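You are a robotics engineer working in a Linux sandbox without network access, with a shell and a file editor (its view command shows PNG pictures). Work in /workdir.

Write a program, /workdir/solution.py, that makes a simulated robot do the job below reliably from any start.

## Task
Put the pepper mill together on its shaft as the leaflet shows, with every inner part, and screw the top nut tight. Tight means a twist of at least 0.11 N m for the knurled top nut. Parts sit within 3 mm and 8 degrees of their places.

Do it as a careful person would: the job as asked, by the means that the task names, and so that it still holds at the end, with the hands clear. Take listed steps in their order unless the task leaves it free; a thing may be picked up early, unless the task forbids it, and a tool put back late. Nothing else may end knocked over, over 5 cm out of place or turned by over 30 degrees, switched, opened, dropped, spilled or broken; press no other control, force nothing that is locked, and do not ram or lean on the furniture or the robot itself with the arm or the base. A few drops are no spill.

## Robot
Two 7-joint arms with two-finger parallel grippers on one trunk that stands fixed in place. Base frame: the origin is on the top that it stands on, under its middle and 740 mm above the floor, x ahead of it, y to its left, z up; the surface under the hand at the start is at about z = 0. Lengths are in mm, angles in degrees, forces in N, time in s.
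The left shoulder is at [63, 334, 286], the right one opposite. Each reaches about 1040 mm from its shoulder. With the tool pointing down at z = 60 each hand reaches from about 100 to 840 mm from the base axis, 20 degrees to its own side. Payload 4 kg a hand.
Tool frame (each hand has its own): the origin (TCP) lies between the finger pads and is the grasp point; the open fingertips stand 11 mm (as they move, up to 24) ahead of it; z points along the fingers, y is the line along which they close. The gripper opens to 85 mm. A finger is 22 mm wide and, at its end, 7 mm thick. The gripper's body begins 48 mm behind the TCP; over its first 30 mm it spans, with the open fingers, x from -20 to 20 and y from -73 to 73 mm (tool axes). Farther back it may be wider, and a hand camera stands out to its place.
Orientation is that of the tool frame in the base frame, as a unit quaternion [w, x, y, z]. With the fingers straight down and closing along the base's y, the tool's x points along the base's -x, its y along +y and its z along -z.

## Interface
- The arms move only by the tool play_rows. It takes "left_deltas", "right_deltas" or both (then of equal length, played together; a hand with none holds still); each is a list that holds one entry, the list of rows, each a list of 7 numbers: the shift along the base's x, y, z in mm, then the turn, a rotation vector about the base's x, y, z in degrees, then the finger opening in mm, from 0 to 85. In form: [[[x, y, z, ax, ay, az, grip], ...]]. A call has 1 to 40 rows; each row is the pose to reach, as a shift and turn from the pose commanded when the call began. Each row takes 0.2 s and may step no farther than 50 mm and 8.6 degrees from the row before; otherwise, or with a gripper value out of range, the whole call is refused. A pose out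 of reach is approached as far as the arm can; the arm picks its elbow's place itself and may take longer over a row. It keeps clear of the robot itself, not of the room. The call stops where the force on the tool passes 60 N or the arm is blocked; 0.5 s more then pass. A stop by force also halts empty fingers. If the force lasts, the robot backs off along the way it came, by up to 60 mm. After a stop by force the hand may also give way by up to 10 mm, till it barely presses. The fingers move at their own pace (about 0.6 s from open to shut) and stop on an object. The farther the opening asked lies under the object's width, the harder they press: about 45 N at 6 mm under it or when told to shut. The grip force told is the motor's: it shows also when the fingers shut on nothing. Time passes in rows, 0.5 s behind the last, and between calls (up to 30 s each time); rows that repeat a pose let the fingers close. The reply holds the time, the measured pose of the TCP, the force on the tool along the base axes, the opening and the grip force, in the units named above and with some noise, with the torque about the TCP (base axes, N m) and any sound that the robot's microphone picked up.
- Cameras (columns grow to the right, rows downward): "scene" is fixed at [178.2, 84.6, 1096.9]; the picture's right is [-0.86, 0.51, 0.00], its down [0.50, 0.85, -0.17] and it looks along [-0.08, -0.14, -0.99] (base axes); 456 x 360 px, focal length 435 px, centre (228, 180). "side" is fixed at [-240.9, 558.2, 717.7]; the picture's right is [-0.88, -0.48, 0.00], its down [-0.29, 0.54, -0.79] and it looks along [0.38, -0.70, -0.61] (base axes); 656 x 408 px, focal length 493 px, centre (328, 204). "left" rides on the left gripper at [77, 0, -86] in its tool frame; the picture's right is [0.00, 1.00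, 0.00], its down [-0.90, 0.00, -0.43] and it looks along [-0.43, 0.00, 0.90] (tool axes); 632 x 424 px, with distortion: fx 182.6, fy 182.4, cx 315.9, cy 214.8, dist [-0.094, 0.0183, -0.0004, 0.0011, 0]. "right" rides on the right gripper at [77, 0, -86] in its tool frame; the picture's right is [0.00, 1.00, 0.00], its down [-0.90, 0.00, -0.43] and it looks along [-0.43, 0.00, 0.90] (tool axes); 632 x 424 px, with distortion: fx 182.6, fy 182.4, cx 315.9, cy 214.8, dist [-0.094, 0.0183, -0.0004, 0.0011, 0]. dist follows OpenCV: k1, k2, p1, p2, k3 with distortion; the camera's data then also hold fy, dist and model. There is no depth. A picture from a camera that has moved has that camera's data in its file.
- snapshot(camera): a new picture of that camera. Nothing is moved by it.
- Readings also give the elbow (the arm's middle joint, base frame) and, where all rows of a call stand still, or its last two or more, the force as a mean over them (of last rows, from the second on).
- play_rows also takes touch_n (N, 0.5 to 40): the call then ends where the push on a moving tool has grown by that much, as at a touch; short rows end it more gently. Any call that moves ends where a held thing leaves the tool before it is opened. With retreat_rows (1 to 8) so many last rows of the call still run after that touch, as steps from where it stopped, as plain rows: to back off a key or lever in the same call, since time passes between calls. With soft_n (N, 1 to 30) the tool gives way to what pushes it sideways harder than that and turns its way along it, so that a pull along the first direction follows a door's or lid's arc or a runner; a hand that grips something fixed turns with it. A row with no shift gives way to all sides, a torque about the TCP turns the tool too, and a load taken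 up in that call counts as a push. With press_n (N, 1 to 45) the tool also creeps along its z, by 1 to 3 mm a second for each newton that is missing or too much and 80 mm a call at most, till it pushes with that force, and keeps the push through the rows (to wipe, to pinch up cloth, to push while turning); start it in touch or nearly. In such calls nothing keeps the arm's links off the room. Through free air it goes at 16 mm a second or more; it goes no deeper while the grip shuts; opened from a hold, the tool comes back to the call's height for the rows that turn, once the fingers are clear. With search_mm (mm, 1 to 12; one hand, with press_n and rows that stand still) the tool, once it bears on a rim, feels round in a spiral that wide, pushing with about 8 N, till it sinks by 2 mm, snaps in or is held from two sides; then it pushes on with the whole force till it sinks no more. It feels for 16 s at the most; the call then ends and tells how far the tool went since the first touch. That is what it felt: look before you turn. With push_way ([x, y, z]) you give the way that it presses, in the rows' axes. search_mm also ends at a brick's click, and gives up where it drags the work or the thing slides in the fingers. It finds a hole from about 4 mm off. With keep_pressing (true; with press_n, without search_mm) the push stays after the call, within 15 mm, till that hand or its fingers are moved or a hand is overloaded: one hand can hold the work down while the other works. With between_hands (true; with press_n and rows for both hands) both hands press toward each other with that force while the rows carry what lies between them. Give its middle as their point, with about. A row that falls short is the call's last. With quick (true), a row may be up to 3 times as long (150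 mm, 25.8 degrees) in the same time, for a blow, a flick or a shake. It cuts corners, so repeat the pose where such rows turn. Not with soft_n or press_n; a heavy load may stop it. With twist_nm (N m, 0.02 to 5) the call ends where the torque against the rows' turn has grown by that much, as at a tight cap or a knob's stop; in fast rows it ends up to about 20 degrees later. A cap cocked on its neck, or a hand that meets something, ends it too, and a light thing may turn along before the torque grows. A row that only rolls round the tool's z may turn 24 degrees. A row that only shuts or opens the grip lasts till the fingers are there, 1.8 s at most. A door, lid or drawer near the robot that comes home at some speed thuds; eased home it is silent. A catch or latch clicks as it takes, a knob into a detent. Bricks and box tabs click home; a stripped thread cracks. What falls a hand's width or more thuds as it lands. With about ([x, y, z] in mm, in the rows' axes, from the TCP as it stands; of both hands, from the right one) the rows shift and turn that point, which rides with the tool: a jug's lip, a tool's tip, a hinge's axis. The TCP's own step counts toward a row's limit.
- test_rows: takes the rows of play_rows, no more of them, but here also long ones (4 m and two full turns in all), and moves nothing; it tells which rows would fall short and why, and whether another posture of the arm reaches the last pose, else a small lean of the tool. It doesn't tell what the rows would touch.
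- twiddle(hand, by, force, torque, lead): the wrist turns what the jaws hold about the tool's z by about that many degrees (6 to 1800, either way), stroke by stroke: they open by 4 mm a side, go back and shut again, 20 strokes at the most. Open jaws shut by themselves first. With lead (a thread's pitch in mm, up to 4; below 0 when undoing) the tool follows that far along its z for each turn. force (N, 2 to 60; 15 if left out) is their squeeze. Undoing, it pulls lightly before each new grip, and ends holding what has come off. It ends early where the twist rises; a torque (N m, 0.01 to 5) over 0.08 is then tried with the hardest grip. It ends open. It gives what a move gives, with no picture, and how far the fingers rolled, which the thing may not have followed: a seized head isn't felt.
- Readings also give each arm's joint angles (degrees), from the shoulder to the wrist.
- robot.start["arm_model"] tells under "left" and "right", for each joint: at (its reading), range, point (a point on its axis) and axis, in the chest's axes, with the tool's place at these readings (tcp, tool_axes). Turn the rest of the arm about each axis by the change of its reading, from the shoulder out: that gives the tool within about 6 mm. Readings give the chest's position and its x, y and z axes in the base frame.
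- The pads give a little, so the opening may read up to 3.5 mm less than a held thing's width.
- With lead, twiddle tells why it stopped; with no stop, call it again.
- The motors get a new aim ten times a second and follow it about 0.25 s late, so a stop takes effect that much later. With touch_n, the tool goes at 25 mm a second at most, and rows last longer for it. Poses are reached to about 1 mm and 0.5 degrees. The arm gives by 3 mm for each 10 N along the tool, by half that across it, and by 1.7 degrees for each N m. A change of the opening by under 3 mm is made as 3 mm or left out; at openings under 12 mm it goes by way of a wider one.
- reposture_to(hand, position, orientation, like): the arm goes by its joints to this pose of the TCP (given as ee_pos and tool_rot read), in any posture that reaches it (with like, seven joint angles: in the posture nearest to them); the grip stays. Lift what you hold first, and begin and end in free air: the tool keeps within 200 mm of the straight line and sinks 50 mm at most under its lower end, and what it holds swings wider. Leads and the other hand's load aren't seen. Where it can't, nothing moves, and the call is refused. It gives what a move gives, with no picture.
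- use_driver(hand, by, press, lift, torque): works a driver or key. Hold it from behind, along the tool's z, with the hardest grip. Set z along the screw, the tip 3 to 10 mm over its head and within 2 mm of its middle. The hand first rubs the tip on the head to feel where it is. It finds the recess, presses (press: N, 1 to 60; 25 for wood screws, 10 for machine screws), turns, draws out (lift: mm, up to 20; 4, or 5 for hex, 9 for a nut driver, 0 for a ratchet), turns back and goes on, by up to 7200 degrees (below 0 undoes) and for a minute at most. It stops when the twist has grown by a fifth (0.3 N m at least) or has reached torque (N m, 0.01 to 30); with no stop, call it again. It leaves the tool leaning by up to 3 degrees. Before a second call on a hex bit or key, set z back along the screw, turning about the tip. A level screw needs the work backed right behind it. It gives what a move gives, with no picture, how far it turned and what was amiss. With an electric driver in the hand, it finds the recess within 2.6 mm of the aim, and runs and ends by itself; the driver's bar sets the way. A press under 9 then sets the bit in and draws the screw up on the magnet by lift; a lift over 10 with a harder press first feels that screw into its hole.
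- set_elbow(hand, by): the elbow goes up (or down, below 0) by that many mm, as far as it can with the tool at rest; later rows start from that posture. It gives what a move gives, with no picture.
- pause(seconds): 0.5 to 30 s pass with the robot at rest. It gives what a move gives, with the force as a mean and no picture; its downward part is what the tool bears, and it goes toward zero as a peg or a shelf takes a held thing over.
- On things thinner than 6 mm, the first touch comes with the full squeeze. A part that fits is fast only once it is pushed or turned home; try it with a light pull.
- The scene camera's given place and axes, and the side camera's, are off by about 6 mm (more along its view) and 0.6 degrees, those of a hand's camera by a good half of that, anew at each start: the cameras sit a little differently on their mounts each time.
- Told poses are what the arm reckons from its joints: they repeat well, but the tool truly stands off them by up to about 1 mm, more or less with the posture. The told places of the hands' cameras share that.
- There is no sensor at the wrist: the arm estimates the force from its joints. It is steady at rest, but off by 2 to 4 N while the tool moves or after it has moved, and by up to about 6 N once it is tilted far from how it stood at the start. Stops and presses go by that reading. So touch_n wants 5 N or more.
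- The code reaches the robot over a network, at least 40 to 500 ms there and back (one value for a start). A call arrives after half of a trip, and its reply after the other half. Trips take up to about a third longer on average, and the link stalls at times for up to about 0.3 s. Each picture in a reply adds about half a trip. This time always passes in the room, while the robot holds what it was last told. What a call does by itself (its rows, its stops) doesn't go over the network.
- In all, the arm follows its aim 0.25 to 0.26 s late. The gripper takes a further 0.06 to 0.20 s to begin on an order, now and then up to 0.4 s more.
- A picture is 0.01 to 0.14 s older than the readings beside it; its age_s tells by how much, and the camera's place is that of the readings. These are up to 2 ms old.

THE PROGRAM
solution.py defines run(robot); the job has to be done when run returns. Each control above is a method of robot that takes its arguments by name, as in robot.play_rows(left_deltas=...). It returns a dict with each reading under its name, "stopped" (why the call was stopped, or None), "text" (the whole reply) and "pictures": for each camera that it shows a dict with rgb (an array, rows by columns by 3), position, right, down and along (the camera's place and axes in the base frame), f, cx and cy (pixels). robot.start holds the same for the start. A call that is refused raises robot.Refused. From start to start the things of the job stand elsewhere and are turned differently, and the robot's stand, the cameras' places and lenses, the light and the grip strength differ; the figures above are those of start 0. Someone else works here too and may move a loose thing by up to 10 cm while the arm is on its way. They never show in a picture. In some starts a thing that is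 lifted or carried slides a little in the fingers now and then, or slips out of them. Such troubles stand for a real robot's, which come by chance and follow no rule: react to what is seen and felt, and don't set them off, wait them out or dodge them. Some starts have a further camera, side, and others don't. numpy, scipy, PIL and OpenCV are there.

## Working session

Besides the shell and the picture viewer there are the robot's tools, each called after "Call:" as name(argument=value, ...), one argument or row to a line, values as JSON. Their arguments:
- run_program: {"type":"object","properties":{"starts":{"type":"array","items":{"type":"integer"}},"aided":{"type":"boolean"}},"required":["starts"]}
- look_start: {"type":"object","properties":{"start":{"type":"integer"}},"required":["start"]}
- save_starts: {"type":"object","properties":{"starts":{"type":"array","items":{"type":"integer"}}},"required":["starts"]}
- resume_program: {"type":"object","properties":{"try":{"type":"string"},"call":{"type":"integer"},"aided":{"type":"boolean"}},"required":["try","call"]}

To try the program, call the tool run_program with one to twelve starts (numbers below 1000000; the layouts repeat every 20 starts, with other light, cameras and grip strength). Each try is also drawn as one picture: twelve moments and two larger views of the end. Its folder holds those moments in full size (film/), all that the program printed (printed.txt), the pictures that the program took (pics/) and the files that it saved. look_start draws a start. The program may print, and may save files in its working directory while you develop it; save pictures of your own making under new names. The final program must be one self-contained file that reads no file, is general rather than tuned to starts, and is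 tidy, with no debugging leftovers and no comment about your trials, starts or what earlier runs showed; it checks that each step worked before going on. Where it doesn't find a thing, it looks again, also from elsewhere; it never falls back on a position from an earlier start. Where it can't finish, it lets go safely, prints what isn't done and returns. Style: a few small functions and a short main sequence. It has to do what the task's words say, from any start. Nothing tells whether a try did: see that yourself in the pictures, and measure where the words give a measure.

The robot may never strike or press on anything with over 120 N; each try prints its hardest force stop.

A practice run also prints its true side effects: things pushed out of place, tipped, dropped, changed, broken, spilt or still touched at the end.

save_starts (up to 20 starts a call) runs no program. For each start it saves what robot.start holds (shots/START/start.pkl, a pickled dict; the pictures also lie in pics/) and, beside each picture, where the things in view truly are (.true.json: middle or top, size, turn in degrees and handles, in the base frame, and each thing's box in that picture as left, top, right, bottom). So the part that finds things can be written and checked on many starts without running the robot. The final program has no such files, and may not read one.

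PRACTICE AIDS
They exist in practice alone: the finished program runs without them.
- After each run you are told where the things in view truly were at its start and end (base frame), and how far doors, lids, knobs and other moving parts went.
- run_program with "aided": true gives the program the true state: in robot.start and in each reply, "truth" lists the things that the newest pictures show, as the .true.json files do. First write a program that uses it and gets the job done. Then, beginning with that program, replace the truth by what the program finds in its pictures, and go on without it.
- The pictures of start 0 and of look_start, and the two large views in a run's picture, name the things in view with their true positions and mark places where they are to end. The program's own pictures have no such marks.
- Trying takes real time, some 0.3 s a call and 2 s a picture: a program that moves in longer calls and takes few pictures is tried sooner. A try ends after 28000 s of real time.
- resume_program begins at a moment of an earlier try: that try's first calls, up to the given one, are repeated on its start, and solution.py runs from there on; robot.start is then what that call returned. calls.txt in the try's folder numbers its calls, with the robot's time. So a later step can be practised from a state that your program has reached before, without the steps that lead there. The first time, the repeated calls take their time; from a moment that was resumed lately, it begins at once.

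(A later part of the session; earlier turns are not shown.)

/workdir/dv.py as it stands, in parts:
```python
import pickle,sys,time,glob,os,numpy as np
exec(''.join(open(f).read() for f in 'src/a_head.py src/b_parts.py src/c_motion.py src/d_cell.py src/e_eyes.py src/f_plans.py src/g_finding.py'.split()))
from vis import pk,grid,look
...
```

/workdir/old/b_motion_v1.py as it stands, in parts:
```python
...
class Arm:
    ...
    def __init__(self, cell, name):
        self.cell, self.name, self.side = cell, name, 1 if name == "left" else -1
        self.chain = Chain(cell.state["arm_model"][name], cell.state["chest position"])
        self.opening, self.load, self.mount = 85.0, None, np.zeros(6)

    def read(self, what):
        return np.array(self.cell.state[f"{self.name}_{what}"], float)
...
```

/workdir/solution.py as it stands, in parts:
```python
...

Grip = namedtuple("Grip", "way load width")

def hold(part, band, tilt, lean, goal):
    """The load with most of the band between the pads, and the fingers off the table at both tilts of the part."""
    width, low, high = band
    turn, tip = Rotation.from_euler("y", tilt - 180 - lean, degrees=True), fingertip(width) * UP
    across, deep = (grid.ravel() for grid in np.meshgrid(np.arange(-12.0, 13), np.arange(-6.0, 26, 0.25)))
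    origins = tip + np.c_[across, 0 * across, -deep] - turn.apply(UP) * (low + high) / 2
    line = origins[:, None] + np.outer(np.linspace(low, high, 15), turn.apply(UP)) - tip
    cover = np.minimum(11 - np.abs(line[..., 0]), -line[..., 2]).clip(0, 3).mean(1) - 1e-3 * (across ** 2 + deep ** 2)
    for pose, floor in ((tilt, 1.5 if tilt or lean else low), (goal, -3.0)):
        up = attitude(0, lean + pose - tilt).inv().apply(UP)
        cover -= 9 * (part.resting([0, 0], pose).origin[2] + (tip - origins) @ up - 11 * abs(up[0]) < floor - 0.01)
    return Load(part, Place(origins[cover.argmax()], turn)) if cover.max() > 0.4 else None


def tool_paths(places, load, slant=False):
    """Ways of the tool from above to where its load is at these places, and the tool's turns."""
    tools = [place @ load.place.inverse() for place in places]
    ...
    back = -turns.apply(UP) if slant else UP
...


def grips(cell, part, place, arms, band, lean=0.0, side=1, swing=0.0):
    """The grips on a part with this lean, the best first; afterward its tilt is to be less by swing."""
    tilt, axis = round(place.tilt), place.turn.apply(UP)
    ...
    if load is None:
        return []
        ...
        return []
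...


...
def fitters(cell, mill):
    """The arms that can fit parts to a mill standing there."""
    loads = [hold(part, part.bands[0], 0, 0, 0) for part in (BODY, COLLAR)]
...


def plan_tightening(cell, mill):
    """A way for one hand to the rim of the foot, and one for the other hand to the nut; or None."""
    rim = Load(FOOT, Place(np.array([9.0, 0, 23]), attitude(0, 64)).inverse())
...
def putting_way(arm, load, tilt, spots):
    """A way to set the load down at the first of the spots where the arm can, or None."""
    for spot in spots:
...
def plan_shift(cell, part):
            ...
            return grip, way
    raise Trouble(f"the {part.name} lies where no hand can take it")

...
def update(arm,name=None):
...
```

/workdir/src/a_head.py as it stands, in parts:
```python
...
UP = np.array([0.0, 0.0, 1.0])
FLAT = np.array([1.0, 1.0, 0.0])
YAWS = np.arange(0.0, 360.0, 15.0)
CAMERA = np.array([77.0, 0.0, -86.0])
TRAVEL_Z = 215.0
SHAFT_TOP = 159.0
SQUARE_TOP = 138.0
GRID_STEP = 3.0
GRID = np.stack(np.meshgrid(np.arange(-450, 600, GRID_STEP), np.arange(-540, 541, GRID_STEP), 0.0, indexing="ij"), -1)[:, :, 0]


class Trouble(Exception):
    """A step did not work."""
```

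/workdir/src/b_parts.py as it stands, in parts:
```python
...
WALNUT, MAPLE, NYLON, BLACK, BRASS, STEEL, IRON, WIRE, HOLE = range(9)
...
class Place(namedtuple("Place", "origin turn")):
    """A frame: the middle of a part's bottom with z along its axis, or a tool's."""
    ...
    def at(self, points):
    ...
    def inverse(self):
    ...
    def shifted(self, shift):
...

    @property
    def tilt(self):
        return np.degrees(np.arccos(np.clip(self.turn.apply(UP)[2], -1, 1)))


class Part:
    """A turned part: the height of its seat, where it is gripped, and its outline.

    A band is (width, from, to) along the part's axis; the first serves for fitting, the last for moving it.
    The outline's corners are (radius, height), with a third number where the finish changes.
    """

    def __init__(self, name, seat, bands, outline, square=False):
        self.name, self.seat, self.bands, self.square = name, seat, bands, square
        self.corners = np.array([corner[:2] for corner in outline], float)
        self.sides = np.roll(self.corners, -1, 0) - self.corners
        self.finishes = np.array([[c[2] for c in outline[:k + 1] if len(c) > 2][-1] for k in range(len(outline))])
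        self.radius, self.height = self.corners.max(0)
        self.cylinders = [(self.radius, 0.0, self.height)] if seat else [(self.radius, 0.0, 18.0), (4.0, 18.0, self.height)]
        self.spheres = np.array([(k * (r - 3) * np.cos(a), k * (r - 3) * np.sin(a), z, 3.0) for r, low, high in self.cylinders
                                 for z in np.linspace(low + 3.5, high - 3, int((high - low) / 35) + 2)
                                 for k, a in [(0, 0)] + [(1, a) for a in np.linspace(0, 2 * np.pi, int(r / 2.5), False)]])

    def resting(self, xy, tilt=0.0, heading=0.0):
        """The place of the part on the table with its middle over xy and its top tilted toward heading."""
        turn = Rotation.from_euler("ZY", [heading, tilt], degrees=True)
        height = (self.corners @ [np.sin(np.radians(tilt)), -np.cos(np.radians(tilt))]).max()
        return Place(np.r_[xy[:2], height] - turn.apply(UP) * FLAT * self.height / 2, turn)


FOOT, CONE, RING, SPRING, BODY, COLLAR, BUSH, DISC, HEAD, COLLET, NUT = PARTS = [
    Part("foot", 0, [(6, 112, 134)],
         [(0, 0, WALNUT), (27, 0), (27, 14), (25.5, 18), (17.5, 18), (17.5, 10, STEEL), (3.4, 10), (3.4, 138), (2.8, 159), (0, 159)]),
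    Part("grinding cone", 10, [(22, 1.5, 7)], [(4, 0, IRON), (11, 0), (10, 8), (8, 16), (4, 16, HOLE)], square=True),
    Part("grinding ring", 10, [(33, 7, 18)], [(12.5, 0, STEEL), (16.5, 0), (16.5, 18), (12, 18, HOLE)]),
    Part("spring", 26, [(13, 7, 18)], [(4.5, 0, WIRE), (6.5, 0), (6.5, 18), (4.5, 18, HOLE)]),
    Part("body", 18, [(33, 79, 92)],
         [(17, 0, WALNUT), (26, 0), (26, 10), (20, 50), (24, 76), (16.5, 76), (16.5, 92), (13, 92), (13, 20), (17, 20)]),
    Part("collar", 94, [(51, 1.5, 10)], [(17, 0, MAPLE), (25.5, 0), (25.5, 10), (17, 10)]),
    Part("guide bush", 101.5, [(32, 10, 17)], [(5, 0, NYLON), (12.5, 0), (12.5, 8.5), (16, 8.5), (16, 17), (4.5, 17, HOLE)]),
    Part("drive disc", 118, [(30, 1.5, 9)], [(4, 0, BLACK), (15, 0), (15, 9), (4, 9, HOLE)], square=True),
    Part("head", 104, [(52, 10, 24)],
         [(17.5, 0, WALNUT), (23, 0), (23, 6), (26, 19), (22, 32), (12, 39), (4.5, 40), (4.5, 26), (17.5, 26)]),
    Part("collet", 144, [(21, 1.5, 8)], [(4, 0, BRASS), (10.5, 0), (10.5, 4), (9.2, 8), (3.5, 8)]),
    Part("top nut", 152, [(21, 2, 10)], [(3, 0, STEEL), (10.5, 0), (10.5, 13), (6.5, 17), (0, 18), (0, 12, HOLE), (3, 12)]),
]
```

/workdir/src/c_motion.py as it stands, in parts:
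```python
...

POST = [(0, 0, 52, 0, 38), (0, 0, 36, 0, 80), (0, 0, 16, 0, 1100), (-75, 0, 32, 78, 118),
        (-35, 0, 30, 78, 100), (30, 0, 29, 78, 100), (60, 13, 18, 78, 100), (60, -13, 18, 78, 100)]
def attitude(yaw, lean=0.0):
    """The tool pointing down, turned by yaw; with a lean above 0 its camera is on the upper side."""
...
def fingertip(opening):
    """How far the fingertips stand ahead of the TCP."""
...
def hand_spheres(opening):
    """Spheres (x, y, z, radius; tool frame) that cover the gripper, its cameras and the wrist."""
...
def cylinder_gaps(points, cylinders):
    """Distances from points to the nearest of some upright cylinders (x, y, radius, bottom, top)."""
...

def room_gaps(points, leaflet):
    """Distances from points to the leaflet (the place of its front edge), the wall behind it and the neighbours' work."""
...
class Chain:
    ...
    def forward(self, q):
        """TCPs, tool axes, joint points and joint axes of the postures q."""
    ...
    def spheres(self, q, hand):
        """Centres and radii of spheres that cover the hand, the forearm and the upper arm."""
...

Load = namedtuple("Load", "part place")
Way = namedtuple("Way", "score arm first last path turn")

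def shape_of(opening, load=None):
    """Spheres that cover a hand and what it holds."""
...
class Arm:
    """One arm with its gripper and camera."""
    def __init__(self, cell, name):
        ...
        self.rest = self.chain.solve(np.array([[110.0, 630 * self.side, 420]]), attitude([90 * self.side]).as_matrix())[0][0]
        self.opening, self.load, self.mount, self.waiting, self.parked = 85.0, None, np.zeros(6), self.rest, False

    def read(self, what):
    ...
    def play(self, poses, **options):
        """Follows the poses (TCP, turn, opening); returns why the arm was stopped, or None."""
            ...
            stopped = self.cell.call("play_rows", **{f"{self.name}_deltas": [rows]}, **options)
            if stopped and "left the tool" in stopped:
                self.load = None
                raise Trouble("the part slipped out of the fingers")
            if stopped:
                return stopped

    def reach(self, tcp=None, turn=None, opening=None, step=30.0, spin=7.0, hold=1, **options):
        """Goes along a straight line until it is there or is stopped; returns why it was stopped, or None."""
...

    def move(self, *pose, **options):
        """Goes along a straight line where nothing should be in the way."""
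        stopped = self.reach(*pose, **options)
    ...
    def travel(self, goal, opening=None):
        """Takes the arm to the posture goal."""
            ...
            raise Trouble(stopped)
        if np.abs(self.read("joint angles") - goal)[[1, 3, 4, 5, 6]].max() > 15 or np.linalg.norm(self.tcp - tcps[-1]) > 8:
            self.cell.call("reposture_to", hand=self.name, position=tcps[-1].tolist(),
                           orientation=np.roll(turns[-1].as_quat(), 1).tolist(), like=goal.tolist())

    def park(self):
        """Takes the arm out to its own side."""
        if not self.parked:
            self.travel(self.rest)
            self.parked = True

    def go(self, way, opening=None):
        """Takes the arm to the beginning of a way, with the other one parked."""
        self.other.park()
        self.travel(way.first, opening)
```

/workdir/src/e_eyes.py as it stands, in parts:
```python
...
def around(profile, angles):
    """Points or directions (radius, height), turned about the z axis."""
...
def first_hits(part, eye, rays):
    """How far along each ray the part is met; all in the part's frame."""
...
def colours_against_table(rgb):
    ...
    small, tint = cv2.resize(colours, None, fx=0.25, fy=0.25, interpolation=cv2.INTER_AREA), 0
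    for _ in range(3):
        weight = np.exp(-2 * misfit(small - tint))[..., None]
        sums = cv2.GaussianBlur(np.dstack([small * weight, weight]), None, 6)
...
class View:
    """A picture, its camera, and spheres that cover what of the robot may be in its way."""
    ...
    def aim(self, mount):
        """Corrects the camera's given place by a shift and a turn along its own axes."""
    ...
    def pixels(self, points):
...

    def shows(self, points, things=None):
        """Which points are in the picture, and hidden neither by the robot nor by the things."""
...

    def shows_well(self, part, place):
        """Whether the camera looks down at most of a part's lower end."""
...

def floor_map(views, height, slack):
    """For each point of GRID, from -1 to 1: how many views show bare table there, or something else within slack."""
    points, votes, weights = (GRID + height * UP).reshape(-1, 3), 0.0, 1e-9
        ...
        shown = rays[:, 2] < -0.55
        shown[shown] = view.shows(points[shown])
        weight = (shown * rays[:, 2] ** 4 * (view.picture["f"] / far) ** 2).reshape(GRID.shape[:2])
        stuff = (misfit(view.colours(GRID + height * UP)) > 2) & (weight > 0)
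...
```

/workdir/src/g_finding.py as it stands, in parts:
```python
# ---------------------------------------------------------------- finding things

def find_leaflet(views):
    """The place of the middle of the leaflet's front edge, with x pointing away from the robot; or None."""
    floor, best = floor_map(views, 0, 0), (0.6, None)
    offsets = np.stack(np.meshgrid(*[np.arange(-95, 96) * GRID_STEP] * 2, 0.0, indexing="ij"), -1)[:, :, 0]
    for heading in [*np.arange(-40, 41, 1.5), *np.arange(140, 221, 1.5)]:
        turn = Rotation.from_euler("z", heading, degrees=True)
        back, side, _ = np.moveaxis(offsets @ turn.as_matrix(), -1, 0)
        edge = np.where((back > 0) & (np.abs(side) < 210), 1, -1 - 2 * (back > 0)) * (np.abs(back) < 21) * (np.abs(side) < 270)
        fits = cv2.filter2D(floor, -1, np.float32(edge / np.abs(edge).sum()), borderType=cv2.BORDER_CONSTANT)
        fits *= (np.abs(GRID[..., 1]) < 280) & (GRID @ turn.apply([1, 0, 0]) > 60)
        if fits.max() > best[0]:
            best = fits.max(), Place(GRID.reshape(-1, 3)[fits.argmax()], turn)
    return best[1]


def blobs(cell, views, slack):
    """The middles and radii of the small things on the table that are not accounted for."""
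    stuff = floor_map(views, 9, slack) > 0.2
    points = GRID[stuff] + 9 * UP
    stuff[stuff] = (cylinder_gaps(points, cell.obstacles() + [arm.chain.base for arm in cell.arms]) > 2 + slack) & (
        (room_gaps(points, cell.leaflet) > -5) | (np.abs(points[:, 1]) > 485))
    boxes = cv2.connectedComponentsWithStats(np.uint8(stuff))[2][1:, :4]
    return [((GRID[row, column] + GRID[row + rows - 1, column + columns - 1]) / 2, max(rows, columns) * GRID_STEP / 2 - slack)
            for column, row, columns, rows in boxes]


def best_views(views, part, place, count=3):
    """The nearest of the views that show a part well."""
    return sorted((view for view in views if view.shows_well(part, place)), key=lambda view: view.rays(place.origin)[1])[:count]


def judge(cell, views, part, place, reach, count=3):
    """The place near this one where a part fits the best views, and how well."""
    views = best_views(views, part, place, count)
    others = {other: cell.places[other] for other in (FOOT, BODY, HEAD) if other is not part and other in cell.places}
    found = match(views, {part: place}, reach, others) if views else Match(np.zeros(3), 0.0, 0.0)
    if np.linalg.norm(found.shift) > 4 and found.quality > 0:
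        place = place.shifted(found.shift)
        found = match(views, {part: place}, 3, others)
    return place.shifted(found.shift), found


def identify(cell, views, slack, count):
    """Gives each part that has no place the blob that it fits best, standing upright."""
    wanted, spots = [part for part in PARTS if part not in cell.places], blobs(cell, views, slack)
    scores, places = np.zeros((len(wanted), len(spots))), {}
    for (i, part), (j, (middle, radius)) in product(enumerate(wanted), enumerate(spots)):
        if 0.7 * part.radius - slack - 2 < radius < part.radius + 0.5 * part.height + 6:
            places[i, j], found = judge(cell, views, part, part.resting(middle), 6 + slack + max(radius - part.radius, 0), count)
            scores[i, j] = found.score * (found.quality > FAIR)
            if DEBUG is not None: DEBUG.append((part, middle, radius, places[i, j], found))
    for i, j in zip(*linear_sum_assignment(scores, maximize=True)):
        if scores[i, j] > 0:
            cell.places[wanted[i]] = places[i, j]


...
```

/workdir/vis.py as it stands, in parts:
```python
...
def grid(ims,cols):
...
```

```bash
cd /workdir; python3 - <<'EOF'
import re
s=open('src/b_parts.py').read()
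a=s.index('class Part:')
s=s[:a]+'''class Part:
    """A turned part.

    Its seat is the height of its bottom in the mill, and its band (width, from, to) is where it is gripped.
    The corners of its outline are (radius, height), with a third number where the finish changes.
    It can lie at the given tilts; press is the finger opening and the force with which it is pushed home.
    """

    def __init__(self, name, seat, band, outline, lying=(90,), square=False, press=None):
        self.name, self.seat, self.band, self.lying, self.square, self.press = name, seat, band, lying, square, press
        self.corners = np.array([corner[:2] for corner in outline], float)
        self.sides = np.roll(self.corners, -1, 0) - self.corners
        self.finishes = np.array([[c[2] for c in outline[:k + 1] if len(c) > 2][-1] for k in range(len(outline))])
        self.width, (self.radius, self.height) = band[0], self.corners.max(0)
        self.cylinders = [(self.radius, 0.0, self.height)] if seat else [(self.radius, 0.0, 18.0), (4.0, 18.0, self.height)]
        self.spheres = np.array([(k * (r - 3) * np.cos(a), k * (r - 3) * np.sin(a), z, 3.0) for r, low, high in self.cylinders
                                 for z in np.linspace(low + 3.5, high - 3, int((high - low) / 35) + 2)
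                                 for k, a in [(0, 0)] + [(1, a) for a in np.linspace(0, 2 * np.pi, int(r / 2.5), False)]])

    def resting(self, xy, tilt=0.0, heading=0.0):
        """The place of the part on the table with its middle over xy and its top tilted toward heading."""
        turn = Rotation.from_euler("ZY", [heading, tilt], degrees=True)
        height = (self.corners @ [abs(np.sin(np.radians(tilt))), -np.cos(np.radians(tilt))]).max()
        return Place(np.r_[xy[:2], height] - turn.apply(UP) * FLAT * self.height / 2, turn)

    def middle(self, place):
        return place.at(self.height / 2 * UP)


FOOT, CONE, RING, SPRING, BODY, COLLAR, BUSH, DISC, HEAD, COLLET, NUT = PARTS = [
    Part("foot", 0, (6, 112, 134), lying=(100,), outline=[
        (0, 0, WALNUT), (27, 0), (27, 14), (25.5, 18), (17.5, 18), (17.5, 10, STEEL), (3.4, 10), (3.4, 138), (2.8, 159), (0, 159)]),
    Part("grinding cone", 10, (22, 1.5, 7), lying=(98,), square=True, outline=[
        (4, 0, IRON), (11, 0), (10, 8), (8, 16), (4, 16, HOLE)]),
    Part("grinding ring", 10, (33, 7, 18), outline=[
        (12.5, 0, STEEL), (16.5, 0), (16.5, 18), (12, 18, HOLE)]),
    Part("spring", 26, (13, 7, 18), outline=[
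        (4.5, 0, WIRE), (6.5, 0), (6.5, 18), (4.5, 18, HOLE)]),
    Part("body", 18, (33, 79, 92), lying=(92,), press=(22, 15), outline=[
        (17, 0, WALNUT), (26, 0), (26, 10), (20, 50), (24, 76), (16.5, 76), (16.5, 92), (13, 92), (13, 20), (17, 20)]),
    Part("collar", 94, (51, 1.5, 10), press=(39, 15), outline=[
        (17, 0, MAPLE), (25.5, 0), (25.5, 10), (17, 10)]),
    Part("guide bush", 101.5, (32, 10, 17), lying=(68, 90), press=(14, 45), outline=[
        (5, 0, NYLON), (12.5, 0), (12.5, 8.5), (16, 8.5), (16, 17), (4.5, 17, HOLE)]),
    Part("drive disc", 118, (30, 1.5, 9), square=True, press=(14, 15), outline=[
        (4, 0, BLACK), (15, 0), (15, 9), (4, 9, HOLE)]),
    Part("head", 104, (52, 10, 24), lying=(82, 130), press=(14, 15), outline=[
        (17.5, 0, WALNUT), (23, 0), (23, 6), (26, 19), (22, 32), (12, 39), (4.5, 40), (4.5, 26), (17.5, 26)]),
    Part("collet", 144, (21, 1.5, 8), press=(12, 15), outline=[
        (4, 0, BRASS), (10.5, 0), (10.5, 4), (9.2, 8), (3.5, 8)]),
    Part("top nut", 152, (21, 2, 10), outline=[
        (3, 0, STEEL), (10.5, 0), (10.5, 13), (6.5, 17), (0, 18), (0, 12, HOLE), (3, 12)]),
]


'''
open('src/b_parts.py','w').write(s)

s=open('src/c_motion.py').read()
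s=s.replace('''def room_gaps(''','''def spheres_over(cylinders):
    """Spheres (x, y, z, radius) that cover upright cylinders."""
    return np.array([(x, y, z, 1.1 * r + 1) for x, y, r, low, high in cylinders
                     for z in np.linspace(low, high, 2 * int((high - low) / r / 0.8) + 3)[1::2]]).reshape(-1, 4)


def room_gaps(''')
s=s.replace('(0, 0, 16, 0, 1100)','(0, 0, 16, 0, 800)')
s=s.replace('''Load = namedtuple("Load", "part place")
Way = namedtuple("Way", "score arm first last path turn")''','''# A way is a path of the TCP at one turn, with the postures at its ends. A load is a part, its place in the tool's
# frame, and the way on which it is to be set down (None if it is to go on the shaft).
Way = namedtuple("Way", "score arm first last path turn")
Load = namedtuple("Load", "part place way", defaults=[None])''')
s=s.replace('''        self.opening, self.load, self.mount, self.waiting, self.parked = 85.0, None, np.zeros(6), self.rest, False
''','''        self.opening, self.load, self.mount = 85.0, None, np.zeros(6)
        self.waiting, self.parked, self.came = self.rest, False, None
''')
s=s.replace('''    @property
    def other(self):''','''    @property
    def tool(self):
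        return Place(self.tcp, self.turn)

    @property
    def held(self):
        """The place of the load."""
        return self.tool @ self.load.place

    @property
    def other(self):''')
s=s.replace('''            if stopped and "left the tool" in stopped:
                self.load = None
                raise Trouble("the part slipped out of the fingers")
''','')
a=s.index('    def reach('); b=s.index('    def move(')
s=s[:a]+'''    def reach(self, points=None, turn=None, opening=None, step=30.0, spin=7.0, hold=1, **options):
        """Goes in straight lines through points, turning on the first; returns why it was stopped, or None."""
        points = np.vstack([self.tcp, self.tcp if points is None else points])
        swing = np.zeros(3) if turn is None else (turn * self.turn.inv()).as_rotvec()
        counts = np.linalg.norm(np.diff(points, axis=0), axis=1) // step + 1
        counts[0] = max(counts[0], np.degrees(np.linalg.norm(swing)) // spin + 1)
        tcps = [tcp for a, b, count in zip(points, points[1:], counts) for tcp in np.linspace(a, b, int(count) + 1)[1:]]
        return self.play([(tcp, Rotation.from_rotvec(min(k / counts[0], 1) * swing) * self.turn, self.opening if opening is None else opening)
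                          for k, tcp in enumerate(tcps + hold * tcps[-1:], 1)], **options)

'''+s[b:]
s=s.replace('"""Goes along a straight line where nothing should be in the way."""','"""Like reach, where nothing should be in the way."""')
a=s.index('        if np.abs(self.read("joint angles") - goal)[[1, 3')
s=s[:a]+'''        if np.abs(self.read("joint angles") - goal)[[1, 3, 4, 5, 6]].max() > 15 or np.linalg.norm(self.tcp - tcps[-1]) > 8:
            self.cell.call("reposture_to", hand=self.name, position=tcps[-1].tolist(),
                           orientation=np.roll(turns[-1].as_quat(), 1).tolist(), like=goal.tolist())

    def park(self):
        """Takes the arm out to its own side."""
        if not self.parked:
            self.withdraw()
            self.travel(self.rest)
            self.parked = True

    def go(self, way, opening):
        """Takes the arm to the beginning of a way, with the other one parked; empty fingers open to opening."""
        self.withdraw()
        self.other.park()
        self.travel(way.first, None if self.load else opening)
        self.came = way.path, opening

    def let_go(self):
        """Opens the fingers as far as there is room for on the way by which they came."""
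        self.load = None
        self.move(opening=self.came[1], hold=3)

    def withdraw(self):
        """Goes back up the way by which the hand came."""
        if self.came:
            path, opening = self.came
            if not self.load and self.opening < opening:
                self.let_go()
            above = path[path[:, 2] > self.tcp[2] + 3][::-1]
            if len(above):
                aside = self.tcp - [np.interp(self.tcp[2], path[::-1, 2], column[::-1]) for column in path.T]
                self.move(above + aside * FLAT)
            self.came = None

    def look(self):
        return self.cell.look(self.name, self.mount)


'''
open('src/c_motion.py','w').write(s)

s=open('src/e_eyes.py').read()
a=s.index('    def shows(self'); b=s.index('    def shows_well')
s=s[:a]+'''    def behind(self, points, spheres):
        """Which points lie behind one of the spheres."""
        (rays, far), (toward, near), radii = self.rays(points), self.rays(spheres[:, :3]), spheres[:, 3]
        cones = np.where(near > radii + 25, np.sqrt(np.abs(1 - (radii / near) ** 2)), 2)
        return ((rays @ toward.T > cones) & (far[:, None] > near - radii)).any(1)

    def shows(self, points, things=None):
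        """Which points are in the picture, and hidden neither by the robot nor by the things."""
        size = np.array(self.image.shape[1::-1])
        shown = (np.abs(self.pixels(points) - size / 2) < size / 2 - 2).all(1)
        shown[shown] = ~self.behind(points[shown], self.blockers)
        for part, place in (things or {}).items():
            rays, far = self.rays(points[shown])
            shown[shown] = first_hits(part, place.inverse().at(self.eye), rays @ place.turn.as_matrix()) > far - 0.5
        return shown

'''+s[b:]
s=s.replace('for _ in range(3):\n        weight','for _ in range(2):\n        weight').replace('+ 0.03)','+ 0.04)')
s=s.replace('''def floor_map(views, height, slack):
    """For each point of GRID, from -1 to 1: how many views show bare table there, or something else within slack."""''','''def floor_map(views, height=0, slack=0, known=()):
    """The views' vote on each point of GRID: -1 for bare table, 1 for something within slack that is not a known cylinder."""''')
s=s.replace('''        shown[shown] = view.shows(points[shown])
        weight''','''        shown[shown] = view.shows(points[shown]) & ~view.behind(points[shown], spheres_over(known))
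        weight''')
open('src/e_eyes.py','w').write(s)
EOF
cat > src/d_cell.py <<'EOF'
# ---------------------------------------------------------------- the cell

class Cell:
    """The robot and what it knows of the table.

    The stack is the foot with the parts on its shaft. Dropped parts may lie any way up; trail is where one was last seen.
    """

    def __init__(self, robot):
        self.robot, self.state = robot, dict(robot.start)
        self.leaflet, self.places, self.stack, self.tight = None, {}, [FOOT], False
        self.dropped, self.trail = set(), np.array([200.0, 0.0, 0.0])
        self.arms = [Arm(self, "left"), Arm(self, "right")]

    def call(self, control, **arguments):
        """Works a control of the robot and checks that no load was lost; returns why it was stopped, or None."""
        try:
            reply = getattr(self.robot, control)(**arguments)
        except self.robot.Refused as refusal:
            raise Trouble(f"{control} was refused: {refusal}") from refusal
        self.state.update(reply)
        stopped, arm = reply.get("stopped"), self.carrier
        if arm and arm.read("grip_width") < arm.load.part.width - 4.5:
            self.dropped.add(part := arm.load.part)
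            self.trail, arm.load = arm.tcp * FLAT, None
            raise Trouble(f"the {part.name} slipped out of the fingers")
        if stopped and "left the tool" in stopped:
            raise Trouble(stopped)
        return stopped

    def look(self, camera, mount=np.zeros(6)):
        self.call("snapshot", camera=camera)
        blockers = [spheres_over(POST + [arm.chain.base for arm in self.arms])]
        for arm in self.arms:
            centres, radii = arm.chain.spheres(arm.read("joint angles")[None], hand_spheres(arm.read("grip_width")))
            blockers.append(np.c_[centres[0] + arm.tcp - arm.chain.forward(arm.read("joint angles")[None])[0], radii])
        return View(self.state["pictures"][camera], np.vstack(blockers), mount)

    @property
    def carrier(self):
        """The arm that holds a part, or None."""
        return next((arm for arm in self.arms if arm.load), None)

    @property
    def carried(self):
        return self.group(self.carrier.load.part, self.carrier.held) if self.carrier else {}

    @property
    def missing(self):
        return [part for part in PARTS if part not in [*self.places, *self.carried, *self.stack[1:]]]

    @property
    def mill(self):
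        return self.places[FOOT].origin

    def group(self, part, place):
        """A part at a place; the foot comes with all that is on its shaft."""
        return {each: Place(place.at(each.seat * UP), place.turn) for each in self.stack} if part is FOOT else {part: place}

    def put(self, part, place):
        self.places.update(self.group(part, place))

    def forget(self, part):
        self.trail = part.middle(self.places[part]) * FLAT
        for each in self.group(part, self.places[part]):
            del self.places[each]

    def obstacles(self, skip=()):
        """Upright cylinders that cover the camera post and the parts."""
        cylinders = list(POST)
        for part, place in self.places.items():
            for radius, low, high in () if part in skip else part.cylinders:
                cuts = np.linspace(low, high, 2 + int(place.tilt > 1) * int((high - low) / 25))
                for a, b in zip(place.at(np.outer(cuts[:-1], UP)), place.at(np.outer(cuts[1:], UP))):
                    rim = radius * np.sin(np.radians(place.tilt))
                    cylinders.append((*(a + b)[:2] / 2, np.hypot(radius, np.hypot(*(a - b)[:2]) / 2),
                                      min(a[2], b[2]) - rim, max(a[2], b[2]) + rim))
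        return cylinders


EOF
cat > src/f_plans.py <<'EOF'
# ---------------------------------------------------------------- planning grips

Grip = namedtuple("Grip", "way load")


@lru_cache(None)
def hold(part, tilt=0, lean=0, goal=0):
    """The load with most of the band between the pads, and the fingers off the table at both tilts of the part."""
    width, low, high = part.band
    turn, tip = Rotation.from_euler("y", tilt - 180 - lean, degrees=True), fingertip(width) * UP
    across, deep = (grid.ravel() for grid in np.meshgrid(np.arange(-12.0, 13), np.arange(-6.0, 26, 0.25)))
    origins = tip + np.c_[across, 0 * across, -deep] - turn.apply(UP) * (low + high) / 2
    line = origins[:, None] + np.outer(np.linspace(low, high, 15), turn.apply(UP)) - tip
    cover = np.minimum(11 - np.abs(line[..., 0]), -line[..., 2]).clip(0, 3).mean(1) - 1e-3 * (across ** 2 + deep ** 2)
    for pose, floor in ((tilt, 1.5 if tilt or lean else low), (goal, -3.0)):
        up = attitude(0, lean + pose - tilt).inv().apply(UP)
        cover -= 9 * (part.resting([0, 0], pose).origin[2] + (tip - origins) @ up - 11 * abs(up[0]) < floor - 0.01)
    return Load(part, Place(origins[cover.argmax()], turn)) if cover.max() > 0.4 else None


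def tool_paths(places, load, slant=False):
    """Ways of the tool from above to where its load is at these places, and the tool's turns."""
    tools = [place @ load.place.inverse() for place in places]
    tcps, turns = np.array([tool.origin for tool in tools]), Rotation.concatenate([tool.turn for tool in tools])
    back = -turns.apply(UP) if slant else UP
    near = [tcps + distance * back for distance in (70, 40, 18, 0)]
    top = near[0] * FLAT + np.outer(np.maximum(TRAVEL_Z, tcps[:, 2] + 125), UP)
    return np.stack([top, (top + near[0]) / 2, *near], 1), turns


def grips(cell, part, place, arms, lean=0, side=1, swing=0):
    """The grips on a part with this lean, the best first; afterward its tilt is to be less by swing."""
    tilt, axis = round(place.tilt), place.turn.apply(UP)
    load = hold(part, side * tilt, lean, side * (tilt - swing))
    if load is None:
        return []
    hand = hand_spheres(part.width)
    hand = hand[hand[:, 2] < -55]
    if (cylinder_gaps(load.place.inverse().at(hand[:, :3]), [(0, 0, *c) for c in part.cylinders]) < hand[:, 3] - 4).any():
        return []
    yaws = YAWS if tilt in (0, 180) else [np.degrees(np.arctan2(side * axis[1], side * axis[0]))]
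    paths, turns = tool_paths([part.resting(part.middle(place), side * tilt, yaw) for yaw in yaws], load, slant=True)
    shape, skip, cost = shape_of(part.width + 16, load), cell.group(part, place), 0.25 * abs(lean) + 4 * (lean < 0)
    return sorted((Grip(way, load) for arm in arms for way in arm.ways(paths, turns, shape, skip, cost)), key=lambda grip: grip.way.score)


def fitting_ways(arm, load, mill, sweep=0):
    """The ways down the shaft, from where the camera sees the mill, on which the wrist can turn clockwise by sweep."""
    turns = attitude(YAWS)
    over = mill - turns.apply(load.place.origin)
    low = over + load.part.seat * UP
    low[:, 2] = np.maximum(low[:, 2], LOWEST_OVER_SHAFT)
    paths = np.stack([over + (SHAFT_TOP + 35) * UP - turns.apply([30, 0, 0]), over + (SHAFT_TOP + 25) * UP, over + SHAFT_TOP * UP, low], 1)
    ways = arm.ways(paths, turns, shape_of(load.part.width + 12, load), arm.cell.stack)
    rolls = np.array([arm.side * way.last[6] for way in ways if way.score < 40])
    return [way for way in ways if all((np.abs(rolls - arm.side * way.last[6] - k) < 9).any() for k in range(0, sweep + 1, 15))]


def fitters(cell, mill):
    """The arms that can fit parts to a mill standing there."""
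    return [arm for arm in cell.arms if all(fitting_ways(arm, hold(part), mill, STROKE) for part in (BODY, COLLAR))]


def plan_tightening(cell, mill):
    """A way for one hand to the rim of the foot, and one for the other hand to the nut; or None."""
    rim = Load(FOOT, Place(np.array([9.0, 0, 23]), attitude(0, 64)).inverse())
    paths, turns = tool_paths([FOOT.resting(mill, 0, yaw) for yaw in YAWS], rim, slant=True)
    ways = [way for arm in cell.arms for way in arm.ways(paths, turns, shape_of(74), PARTS)]
    for way in sorted(ways, key=lambda way: way.score)[:12]:
        way.arm.waiting = way.last
        turning = fitting_ways(way.arm.other, hold(NUT), mill, 270)
        way.arm.waiting = way.arm.rest
        if turning:
            return way, turning[0]


def workable(cell, mill):
    return bool(fitters(cell, mill) and plan_tightening(cell, mill))


def free_spots(cell, part):
    """Places in the open where a part can stand and be worked with, the handiest first."""
    spots = np.array([(x, y, 0.0) for x, y in product(np.arange(140, 341, 15), np.arange(-240, 241, 15))])
    obstacles = cell.obstacles(cell.stack if part is FOOT else [part])
    room = np.min([cylinder_gaps(spots + z * UP, obstacles) for z in (5, 85)], axis=0) - part.radius
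    room = np.minimum(room, room_gaps(spots, cell.leaflet) - 60 - part.radius)
    order = np.argsort(np.hypot(spots[:, 0] - 240, spots[:, 1]) - 3 * np.minimum(room, 55))
    chosen = []
    for spot in spots[order][room[order] > 18]:
        if len(chosen) < 12 and all(np.linalg.norm(spot - other) > 40 for other in chosen):
            chosen.append(spot)
    if part is FOOT:
        return sorted((spot for spot in chosen if workable(cell, spot)), key=lambda spot: -len(fitters(cell, spot)))
    arms = fitters(cell, cell.mill) if FOOT in cell.places else cell.arms
    return [spot for spot in chosen if any(grip.way.score < EASY - 5 for grip in grips(cell, part, part.resting(spot), arms))]


def putting_way(arm, load, tilt, spots):
    """A way to set the load down at the first of the spots where the arm can, or None."""
    part = load.part
    for spot in spots:
        paths, turns = tool_paths([part.resting(spot, tilt, yaw).shifted(6 * UP) for yaw in YAWS], load)
        ways = arm.ways(paths, turns, shape_of(part.width + 16, load), arm.cell.stack if part is FOOT else [part])
        if ways and ways[0].score < 25:
            return ways[0]


def plan_shift(cell, part):
    """A grip with which a part can be brought into the open, upright or nearer to it."""
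    place = cell.places[part]
    tilt, spots = round(place.tilt), free_spots(cell, part)
    swing = tilt if tilt < 120 else 90
    choices = [(1, lean) for lean in (0, 15, -15, 30, -30, 45, -45, 60)] if not tilt else [
        (side, side * lean) for side in (1, -1) for lean in (30, 45, 60)]
    found = [(grip, side) for side, lean in choices for grip in grips(cell, part, place, cell.arms, lean, side, swing)[:2]]
    for grip, side in sorted(found, key=lambda pair: pair[0].way.score):
        way = putting_way(grip.way.arm, grip.load, side * (tilt - swing), spots)
        if way:
            return Grip(grip.way, grip.load._replace(way=way))
    raise Trouble(f"the {part.name} lies where no hand can take it")


EOF
python3 - <<'EOF'
s=open('/workdir/src/a_head.py').read()
s=s.replace('SQUARE_TOP = 138.0\n','''SQUARE_TOP = 138.0
LOWEST_OVER_SHAFT = 114.0
STROKE = 150
EASY = 35.0
FAIR, GOOD, SURE = 0.3, 1.0, 1.7
''')
open('/workdir/src/a_head.py','w').write(s)
s=open('/workdir/src/g_finding.py').read()
a=s.index('def blobs'); 
s=s[:a].replace('floor_map(views, 0, 0)','floor_map(views)')
s=s.replace('''# ---------------------------------------------------------------- finding things
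''','''# ---------------------------------------------------------------- finding things

# Outlooks of the left hand over the table (x, y, the camera's height, yaw); the right hand's are their mirror images.
OUTLOOKS = [(290, 60, 300, 180), (135, 30, 380, 0), (0, 140, 300, 60), (190, 190, 300, 270), (300, 310, 300, 105), (190, 440, 310, 150)]


def overlook(cell, xy, height, yaw=None, standoff=0.0, arms=None):
    """A view from about this height and yaw, with the camera standoff short of xy; None if no hand gets there."""
    yaws, lifts = (grid.ravel() for grid in np.meshgrid(YAWS, [0, 40, 80, 140]))
    turns = attitude(yaws)
    tcps = np.r_[xy[:2], height] + np.outer(lifts, UP) + turns.apply([standoff, 0, 0] - CAMERA)
    cost = 0.3 * lifts + (0 if yaw is None else 0.25 * np.abs((yaws - yaw + 180) % 360 - 180))
    paths = np.stack([tcps * FLAT + np.outer(np.maximum(tcps[:, 2], TRAVEL_Z), UP), tcps], 1)
    ways = [way for arm in arms or ([cell.carrier] if cell.carrier else cell.arms)
            for way in arm.ways(paths, turns, shape_of(arm.opening if arm.load else 85, arm.load), cost=cost)]
    if ways:
        way = min(ways, key=lambda way: way.score)
        way.arm.go(way, 85)
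        if way.path[1, 2] < TRAVEL_Z:
            way.arm.move(way.path[1], way.turn, hold=2)
        return way.arm.look()


def sweep(cell, arm):
    """An arm's views of its half of the table."""
    views = [overlook(cell, (x, arm.side * y), height, arm.side * yaw, arms=[arm]) for x, y, height, yaw in OUTLOOKS]
    return list(filter(None, views))

''')
s+='''def blobs(cell, views, slack):
    """The middles and radii of the things on the table that are not accounted for."""
    stuff = floor_map(views, 9, slack, cell.obstacles()) > 0.2
    points = GRID[stuff] + 9 * UP
    stuff[stuff] = (room_gaps(points, cell.leaflet) > -5) | (np.abs(points[:, 1]) > 485)
    boxes = cv2.connectedComponentsWithStats(np.uint8(stuff))[2][1:, :4]
    return [((GRID[row, column] + GRID[row + rows - 1, column + columns - 1]) / 2, max(rows, columns) * GRID_STEP / 2 - slack)
            for column, row, columns, rows in boxes]


def judge(cell, views, part, place, reach, count=3):
    """The place near this one where a part fits the nearest views that show it, and the match; None if none does."""
    views = sorted((view for view in views if view.shows_well(part, place)), key=lambda view: view.rays(place.origin)[1])[:count]
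    if not views:
        return place, None
    others = {other: cell.places[other] for other in (FOOT, BODY, HEAD) if other in cell.places and other not in cell.group(part, place)}
    others.update(cell.carried)
    found = match(views, cell.group(part, place), reach, others)
    if np.linalg.norm(found.shift) > 4 and found.quality > 0:
        place = place.shifted(found.shift)
        found = match(views, cell.group(part, place), 3, others)
    return place.shifted(found.shift), found


def best_pose(cell, views, part, middle, reach, count):
    """The place and match of a part at its likeliest attitude around middle."""
    def best(attitudes):
        trials = [(*judge(cell, views, part, part.resting(middle, *angles), reach, count), angles) for angles in attitudes]
        return max(trials, key=lambda trial: trial[1].score if trial[1] else -np.inf)

    if part not in cell.dropped:
        return best([(0, 0)])[:2]
    place, found, (tilt, heading) = best([(0, 0), (180, 0), *product(part.lying, range(0, 360, 30))])
    for step in (12, 5) if tilt % 180 else ():
        middle, reach = part.middle(place), 3
        place, found, (tilt, heading) = best([(tilt, heading + k * step) for k in (-1, 0, 1)])
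    return place, found


def examine(cell, part, place):
    """The place of a part that seems to be here, from two close views; None if it is not."""
    cell.put(part, place)
    middle = part.middle(place)
    height = 300 if {FOOT, BODY} & {*cell.missing, part} else 150
    views = list(filter(None, (overlook(cell, middle, height, yaw, 30) for yaw in (120, 240))))
    cell.forget(part)
    place, found = best_pose(cell, views, part, middle, 8, 2)
    return place if found and found.quality > GOOD else None


def identify(cell, views, rough=False):
    """Gives the missing parts the places of the blobs that they fit best, with a closer look where in doubt."""
    slack, count = (9, 1) if rough else (0, 3)
    wanted, spots = cell.missing, blobs(cell, views, slack)
    scores, trials = np.zeros((len(wanted), len(spots))), {}
    for (i, part), (j, (middle, radius)) in product(enumerate(wanted), enumerate(spots)):
        if 0.4 * part.radius - slack < radius < part.radius + 0.6 * part.height + 8:
            _, found = trials[i, j] = best_pose(cell, views, part, middle, 6 + slack + abs(radius - part.radius), count)
            scores[i, j] = found.score if found and found.quality > FAIR else 0
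    while scores.any():
        i, j = max(zip(*linear_sum_assignment(scores, maximize=True)), key=lambda pair: scores[pair])
        part, (place, found), scores[i, j] = wanted[i], trials[i, j], 0
        if not rough and (part in cell.dropped or found.quality < SURE):
            place = examine(cell, part, place)
        if place:
            cell.put(part, place)
            cell.dropped.discard(part)
            scores[i], scores[:, j] = 0, 0


def calibrate(cell, views):
    """How a camera sits on its mount, from where its views show the same parts."""
    marks = [part for part in (FOOT, RING, COLLAR, BUSH, DISC, HEAD, COLLET) if part in cell.places]
    tops = np.array([cell.places[part].origin + min(part.height, 18) * UP for part in marks]).reshape(-1, 3)

    def misses(x):
        for view in views:
            view.aim(x[:6])
        points = tops + np.c_[x[6:].reshape(-1, 2), np.zeros(len(marks))]
        errors = [view.pixels(points[k]) - pixel for view, k, pixel in sightings]
        return np.r_[np.ravel(errors) / 0.15, x[:3] / 3, x[3:6] / 0.4, x[6:] / 10]

    x = np.zeros(6 + 2 * len(marks))
    for reach in (20, 3):
        sightings = []
        for view, (k, part) in product(views, enumerate(marks)):
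            place, found = judge(cell, [view], part, cell.places[part].shifted([*x[6 + 2 * k:8 + 2 * k], 0]), reach)
            if found and found.quality > GOOD:
                sightings.append((view, k, view.pixels(place.origin + tops[k, 2] * UP)))
        x = least_squares(misses, x, loss="soft_l1").x
        misses(x)
    return x[:6]


def survey(cell):
    """Finds the leaflet and the parts, and calibrates the hands' cameras on the way."""
    for arm in cell.arms:
        arm.move(np.clip(arm.tcp, [-np.inf, -np.inf, 340], [380, np.inf, np.inf]))
    for arm in sorted(cell.arms, key=lambda arm: -arm.side * arm.tcp[1]):
        arm.park()
    leaflet = find_leaflet([cell.look("scene")])
    cell.leaflet = leaflet and leaflet.shifted(leaflet.turn.apply([-20, 0, 0]))
    halves = [sweep(cell, arm) for arm in cell.arms]
    views = halves[0] + halves[1]
    cell.leaflet = find_leaflet(views) or cell.leaflet
    if cell.leaflet is None:
        raise Trouble("the leaflet is not in sight")
    identify(cell, views, rough=True)
    for arm, half in zip(cell.arms, halves):
        arm.mount = calibrate(cell, half)
    cell.leaflet = find_leaflet(views) or cell.leaflet
    cell.places.clear()
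    identify(cell, views)


def follow(cell, part, view, reach):
    """Brings a part's place up to date; it must be about where it was."""
    was = cell.places[part].origin
    place, found = judge(cell, [view], part, cell.places[part], reach)
    if found and found.quality < FAIR:
        cell.forget(part)
        raise Trouble(f"the {part.name} is gone from its place")
    cell.put(part, place)
    if np.linalg.norm(place.origin - was) > 8:
        raise Trouble(f"the {part.name} has moved")


def search(cell):
    """Looks for the missing parts around where one was last seen, then farther, then all over the table."""
    trail = cell.trail
    for radius, count in ((50, 2), (190, 5), (None, 0)):
        if radius:
            spots = trail + around(np.array([radius, 0.0]), np.linspace(0, 2 * np.pi, count, False) + np.pi / 2)
            views = list(filter(None, (overlook(cell, spot, 310, standoff=20) for spot in spots)))
        else:
            views = [view for arm in cell.arms for view in sweep(cell, arm)]
        for part in [part for part in cell.places if part not in cell.stack[1:]]:
            place, found = judge(cell, views, part, cell.places[part], 6)
            cell.put(part, place)
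            if found and found.quality < FAIR:
                cell.forget(part)
        identify(cell, views)
        if not cell.missing:
            return
        cell.dropped.update(cell.missing)
    raise Trouble("not found: " + ", ".join(part.name for part in cell.missing))


'''
open('/workdir/src/g_finding.py','w').write(s)
EOF
cat > x_dev.py <<'EOF'
# ---- development hooks: log against the truth, save views
import pickle,time,sys
np.set_printoptions(suppress=True,precision=1,linewidth=200)
TRUE={}; LOG=open('log.txt','w',buffering=1); CELL=[None]; COUNT=[0]
def log(*a): print('%6.1f c%d'%(CELL[0].state['t'],COUNT[0]),*a,file=LOG)
def short(p): return p.name.split()[-1]
def note_truth(cell):
    for t in cell.state.get('truth') or []:
        for part in PARTS:
            if t['name'].split()[-1]==short(part) and (abs(t['centre'][1])<480 or t['name'] in('pepper mill '+short(part),part.name)): TRUE[part]=dict(t,t=cell.state['t'])
def tr(part):
    t=TRUE.get(part)
    return '' if not t else f"[{short(part)} true {np.array(t['centre'])} z{t['foot_top_z'][0]:.0f} tilt {t['tilt']:.0f} yaw {t['yaw']:.0f}{'' if t['t']==CELL[0].state['t'] else ' old'}]"
_call=Cell.call
def call(self,control,**k):
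    CELL[0]=self; COUNT[0]+=1
    try:
        r=_call(self,control,**k)
        if control!='play_rows' and control!='snapshot' or r and 'touch' not in r:
            log('  >',control,[l.split('; the commanded')[0][:150] for l in self.state['text'].split('\n') if not l.startswith(('t:','left_','right_','chest','left joints','right joints','taken'))])
        return r
    finally:
        if control=='snapshot': note_truth(self)
        snd=[l for l in self.state.get('text','').split('\n') if 'sound' in l.lower() or 'heard' in l.lower()]
        if snd: log('  sound',snd)
Cell.call=call
_look=Cell.look
def look(self,camera,mount=np.zeros(6)):
    v=_look(self,camera,mount); f=sys._getframe(1); names=[]
    while f and len(names)<4: names.append(f.f_code.co_name); f=f.f_back
    tag=[n for n in names if n not in('look','overlook','<genexpr>','<listcomp>','wrapped')]+['x']
    a=self.carrier; P=lambda pl:(pl.origin,pl.turn.as_quat()); pic=dict(v.picture); pic['rgb']=cv2.imencode('.png',pic['rgb'])[1]
    pickle.dump(dict(picture=pic,blockers=v.blockers,mount=mount,camera=camera,truth=self.state.get('truth'),places={p.name:P(q) for p,q in self.places.items()},
        stack=len(self.stack),held=a and (a.load.part.name,P(a.held),P(a.tool)),leaflet=self.leaflet and P(self.leaflet),state={k:v for k,v in self.state.items() if k.startswith(('left_','right_'))}),
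        open('v%04d_%s.pkl'%(self.state['t'],tag[0]),'wb'))
    return v
Cell.look=look
def wrap(name,after,before=None):
    f=globals()[name]
    def wrapped(*a,**k):
        b=before and before(*a,**k)
        try: r=f(*a,**k)
        except Trouble as e:
            if not getattr(e,'seen',0): log('TROUBLE in',name,':',str(e)[:200]); e.seen=1
            raise
        after(r,b,*a,**k); return r
    globals()[name]=wrapped
def err(part,place): return (part.middle(place)-TRUE[part]['centre'])[:2] if part in TRUE else '?'
LAST=[None]
_match=match
def match(*a,**k): LAST[0]=r=_match(*a,**k); return r
wrap('calibrate',lambda r,b,c,v:log('mount',np.round(r,2).tolist(),len(v)))
wrap('survey',lambda r,b,c:log('surveyed',{short(p):err(p,q).round(1).tolist() if p in TRUE else q.origin[:2].round().tolist() for p,q in c.places.items()},'missing',[p.name for p in c.missing],'leaflet',c.leaflet.origin))
wrap('examine',lambda r,b,c,p,q:log('examine',short(p),q.origin,'tilt %.0f'%q.tilt,'->',r and (p.middle(r),round(r.tilt),round(np.degrees(np.arctan2(*r.turn.apply(UP)[1::-1])))),'q %.2f'%LAST[0].quality,tr(p)))
wrap('follow',lambda r,b,c,p,v,reach:log('  follow',short(p),'moved',(c.places[p].origin-b)[:2],'err',err(p,c.places[p]),'q %.2f'%LAST[0].quality if LAST[0] else 'unseen'),lambda c,p,v,reach:(LAST.__setitem__(0,None),c.places[p].origin)[1])
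wrap('search',lambda r,b,c:log('found',[(short(p),round(c.places[p].tilt),tr(p)) for p in b if p in c.places]),lambda c:(log('search',[p.name for p in c.missing],c.trail),c.missing)[1])
EOF
cat > x4.py <<'EOF'
def run(robot):
    cell=Cell(robot); t0=time.process_time()
    survey(cell); log('cpu',time.process_time()-t0,'workable',workable(cell,cell.mill))
EOF
cat > bx.sh <<'EOF'
cat src/a_head.py src/b_parts.py src/c_motion.py src/d_cell.py src/e_eyes.py src/f_plans.py src/g_finding.py $(ls src/h_*.py 2>/dev/null) "$@" > solution.py; python3 -c "import ast;ast.parse(open('solution.py').read())"
EOF
echo >> src/e_eyes.py; echo >> src/e_eyes.py
python3 --version; sh bx.sh x_dev.py x4.py; python3 -m pyflakes solution.py 2>&1 | head
```

```text
Python 3.13.15
python3.13: No module named pyflakes
```

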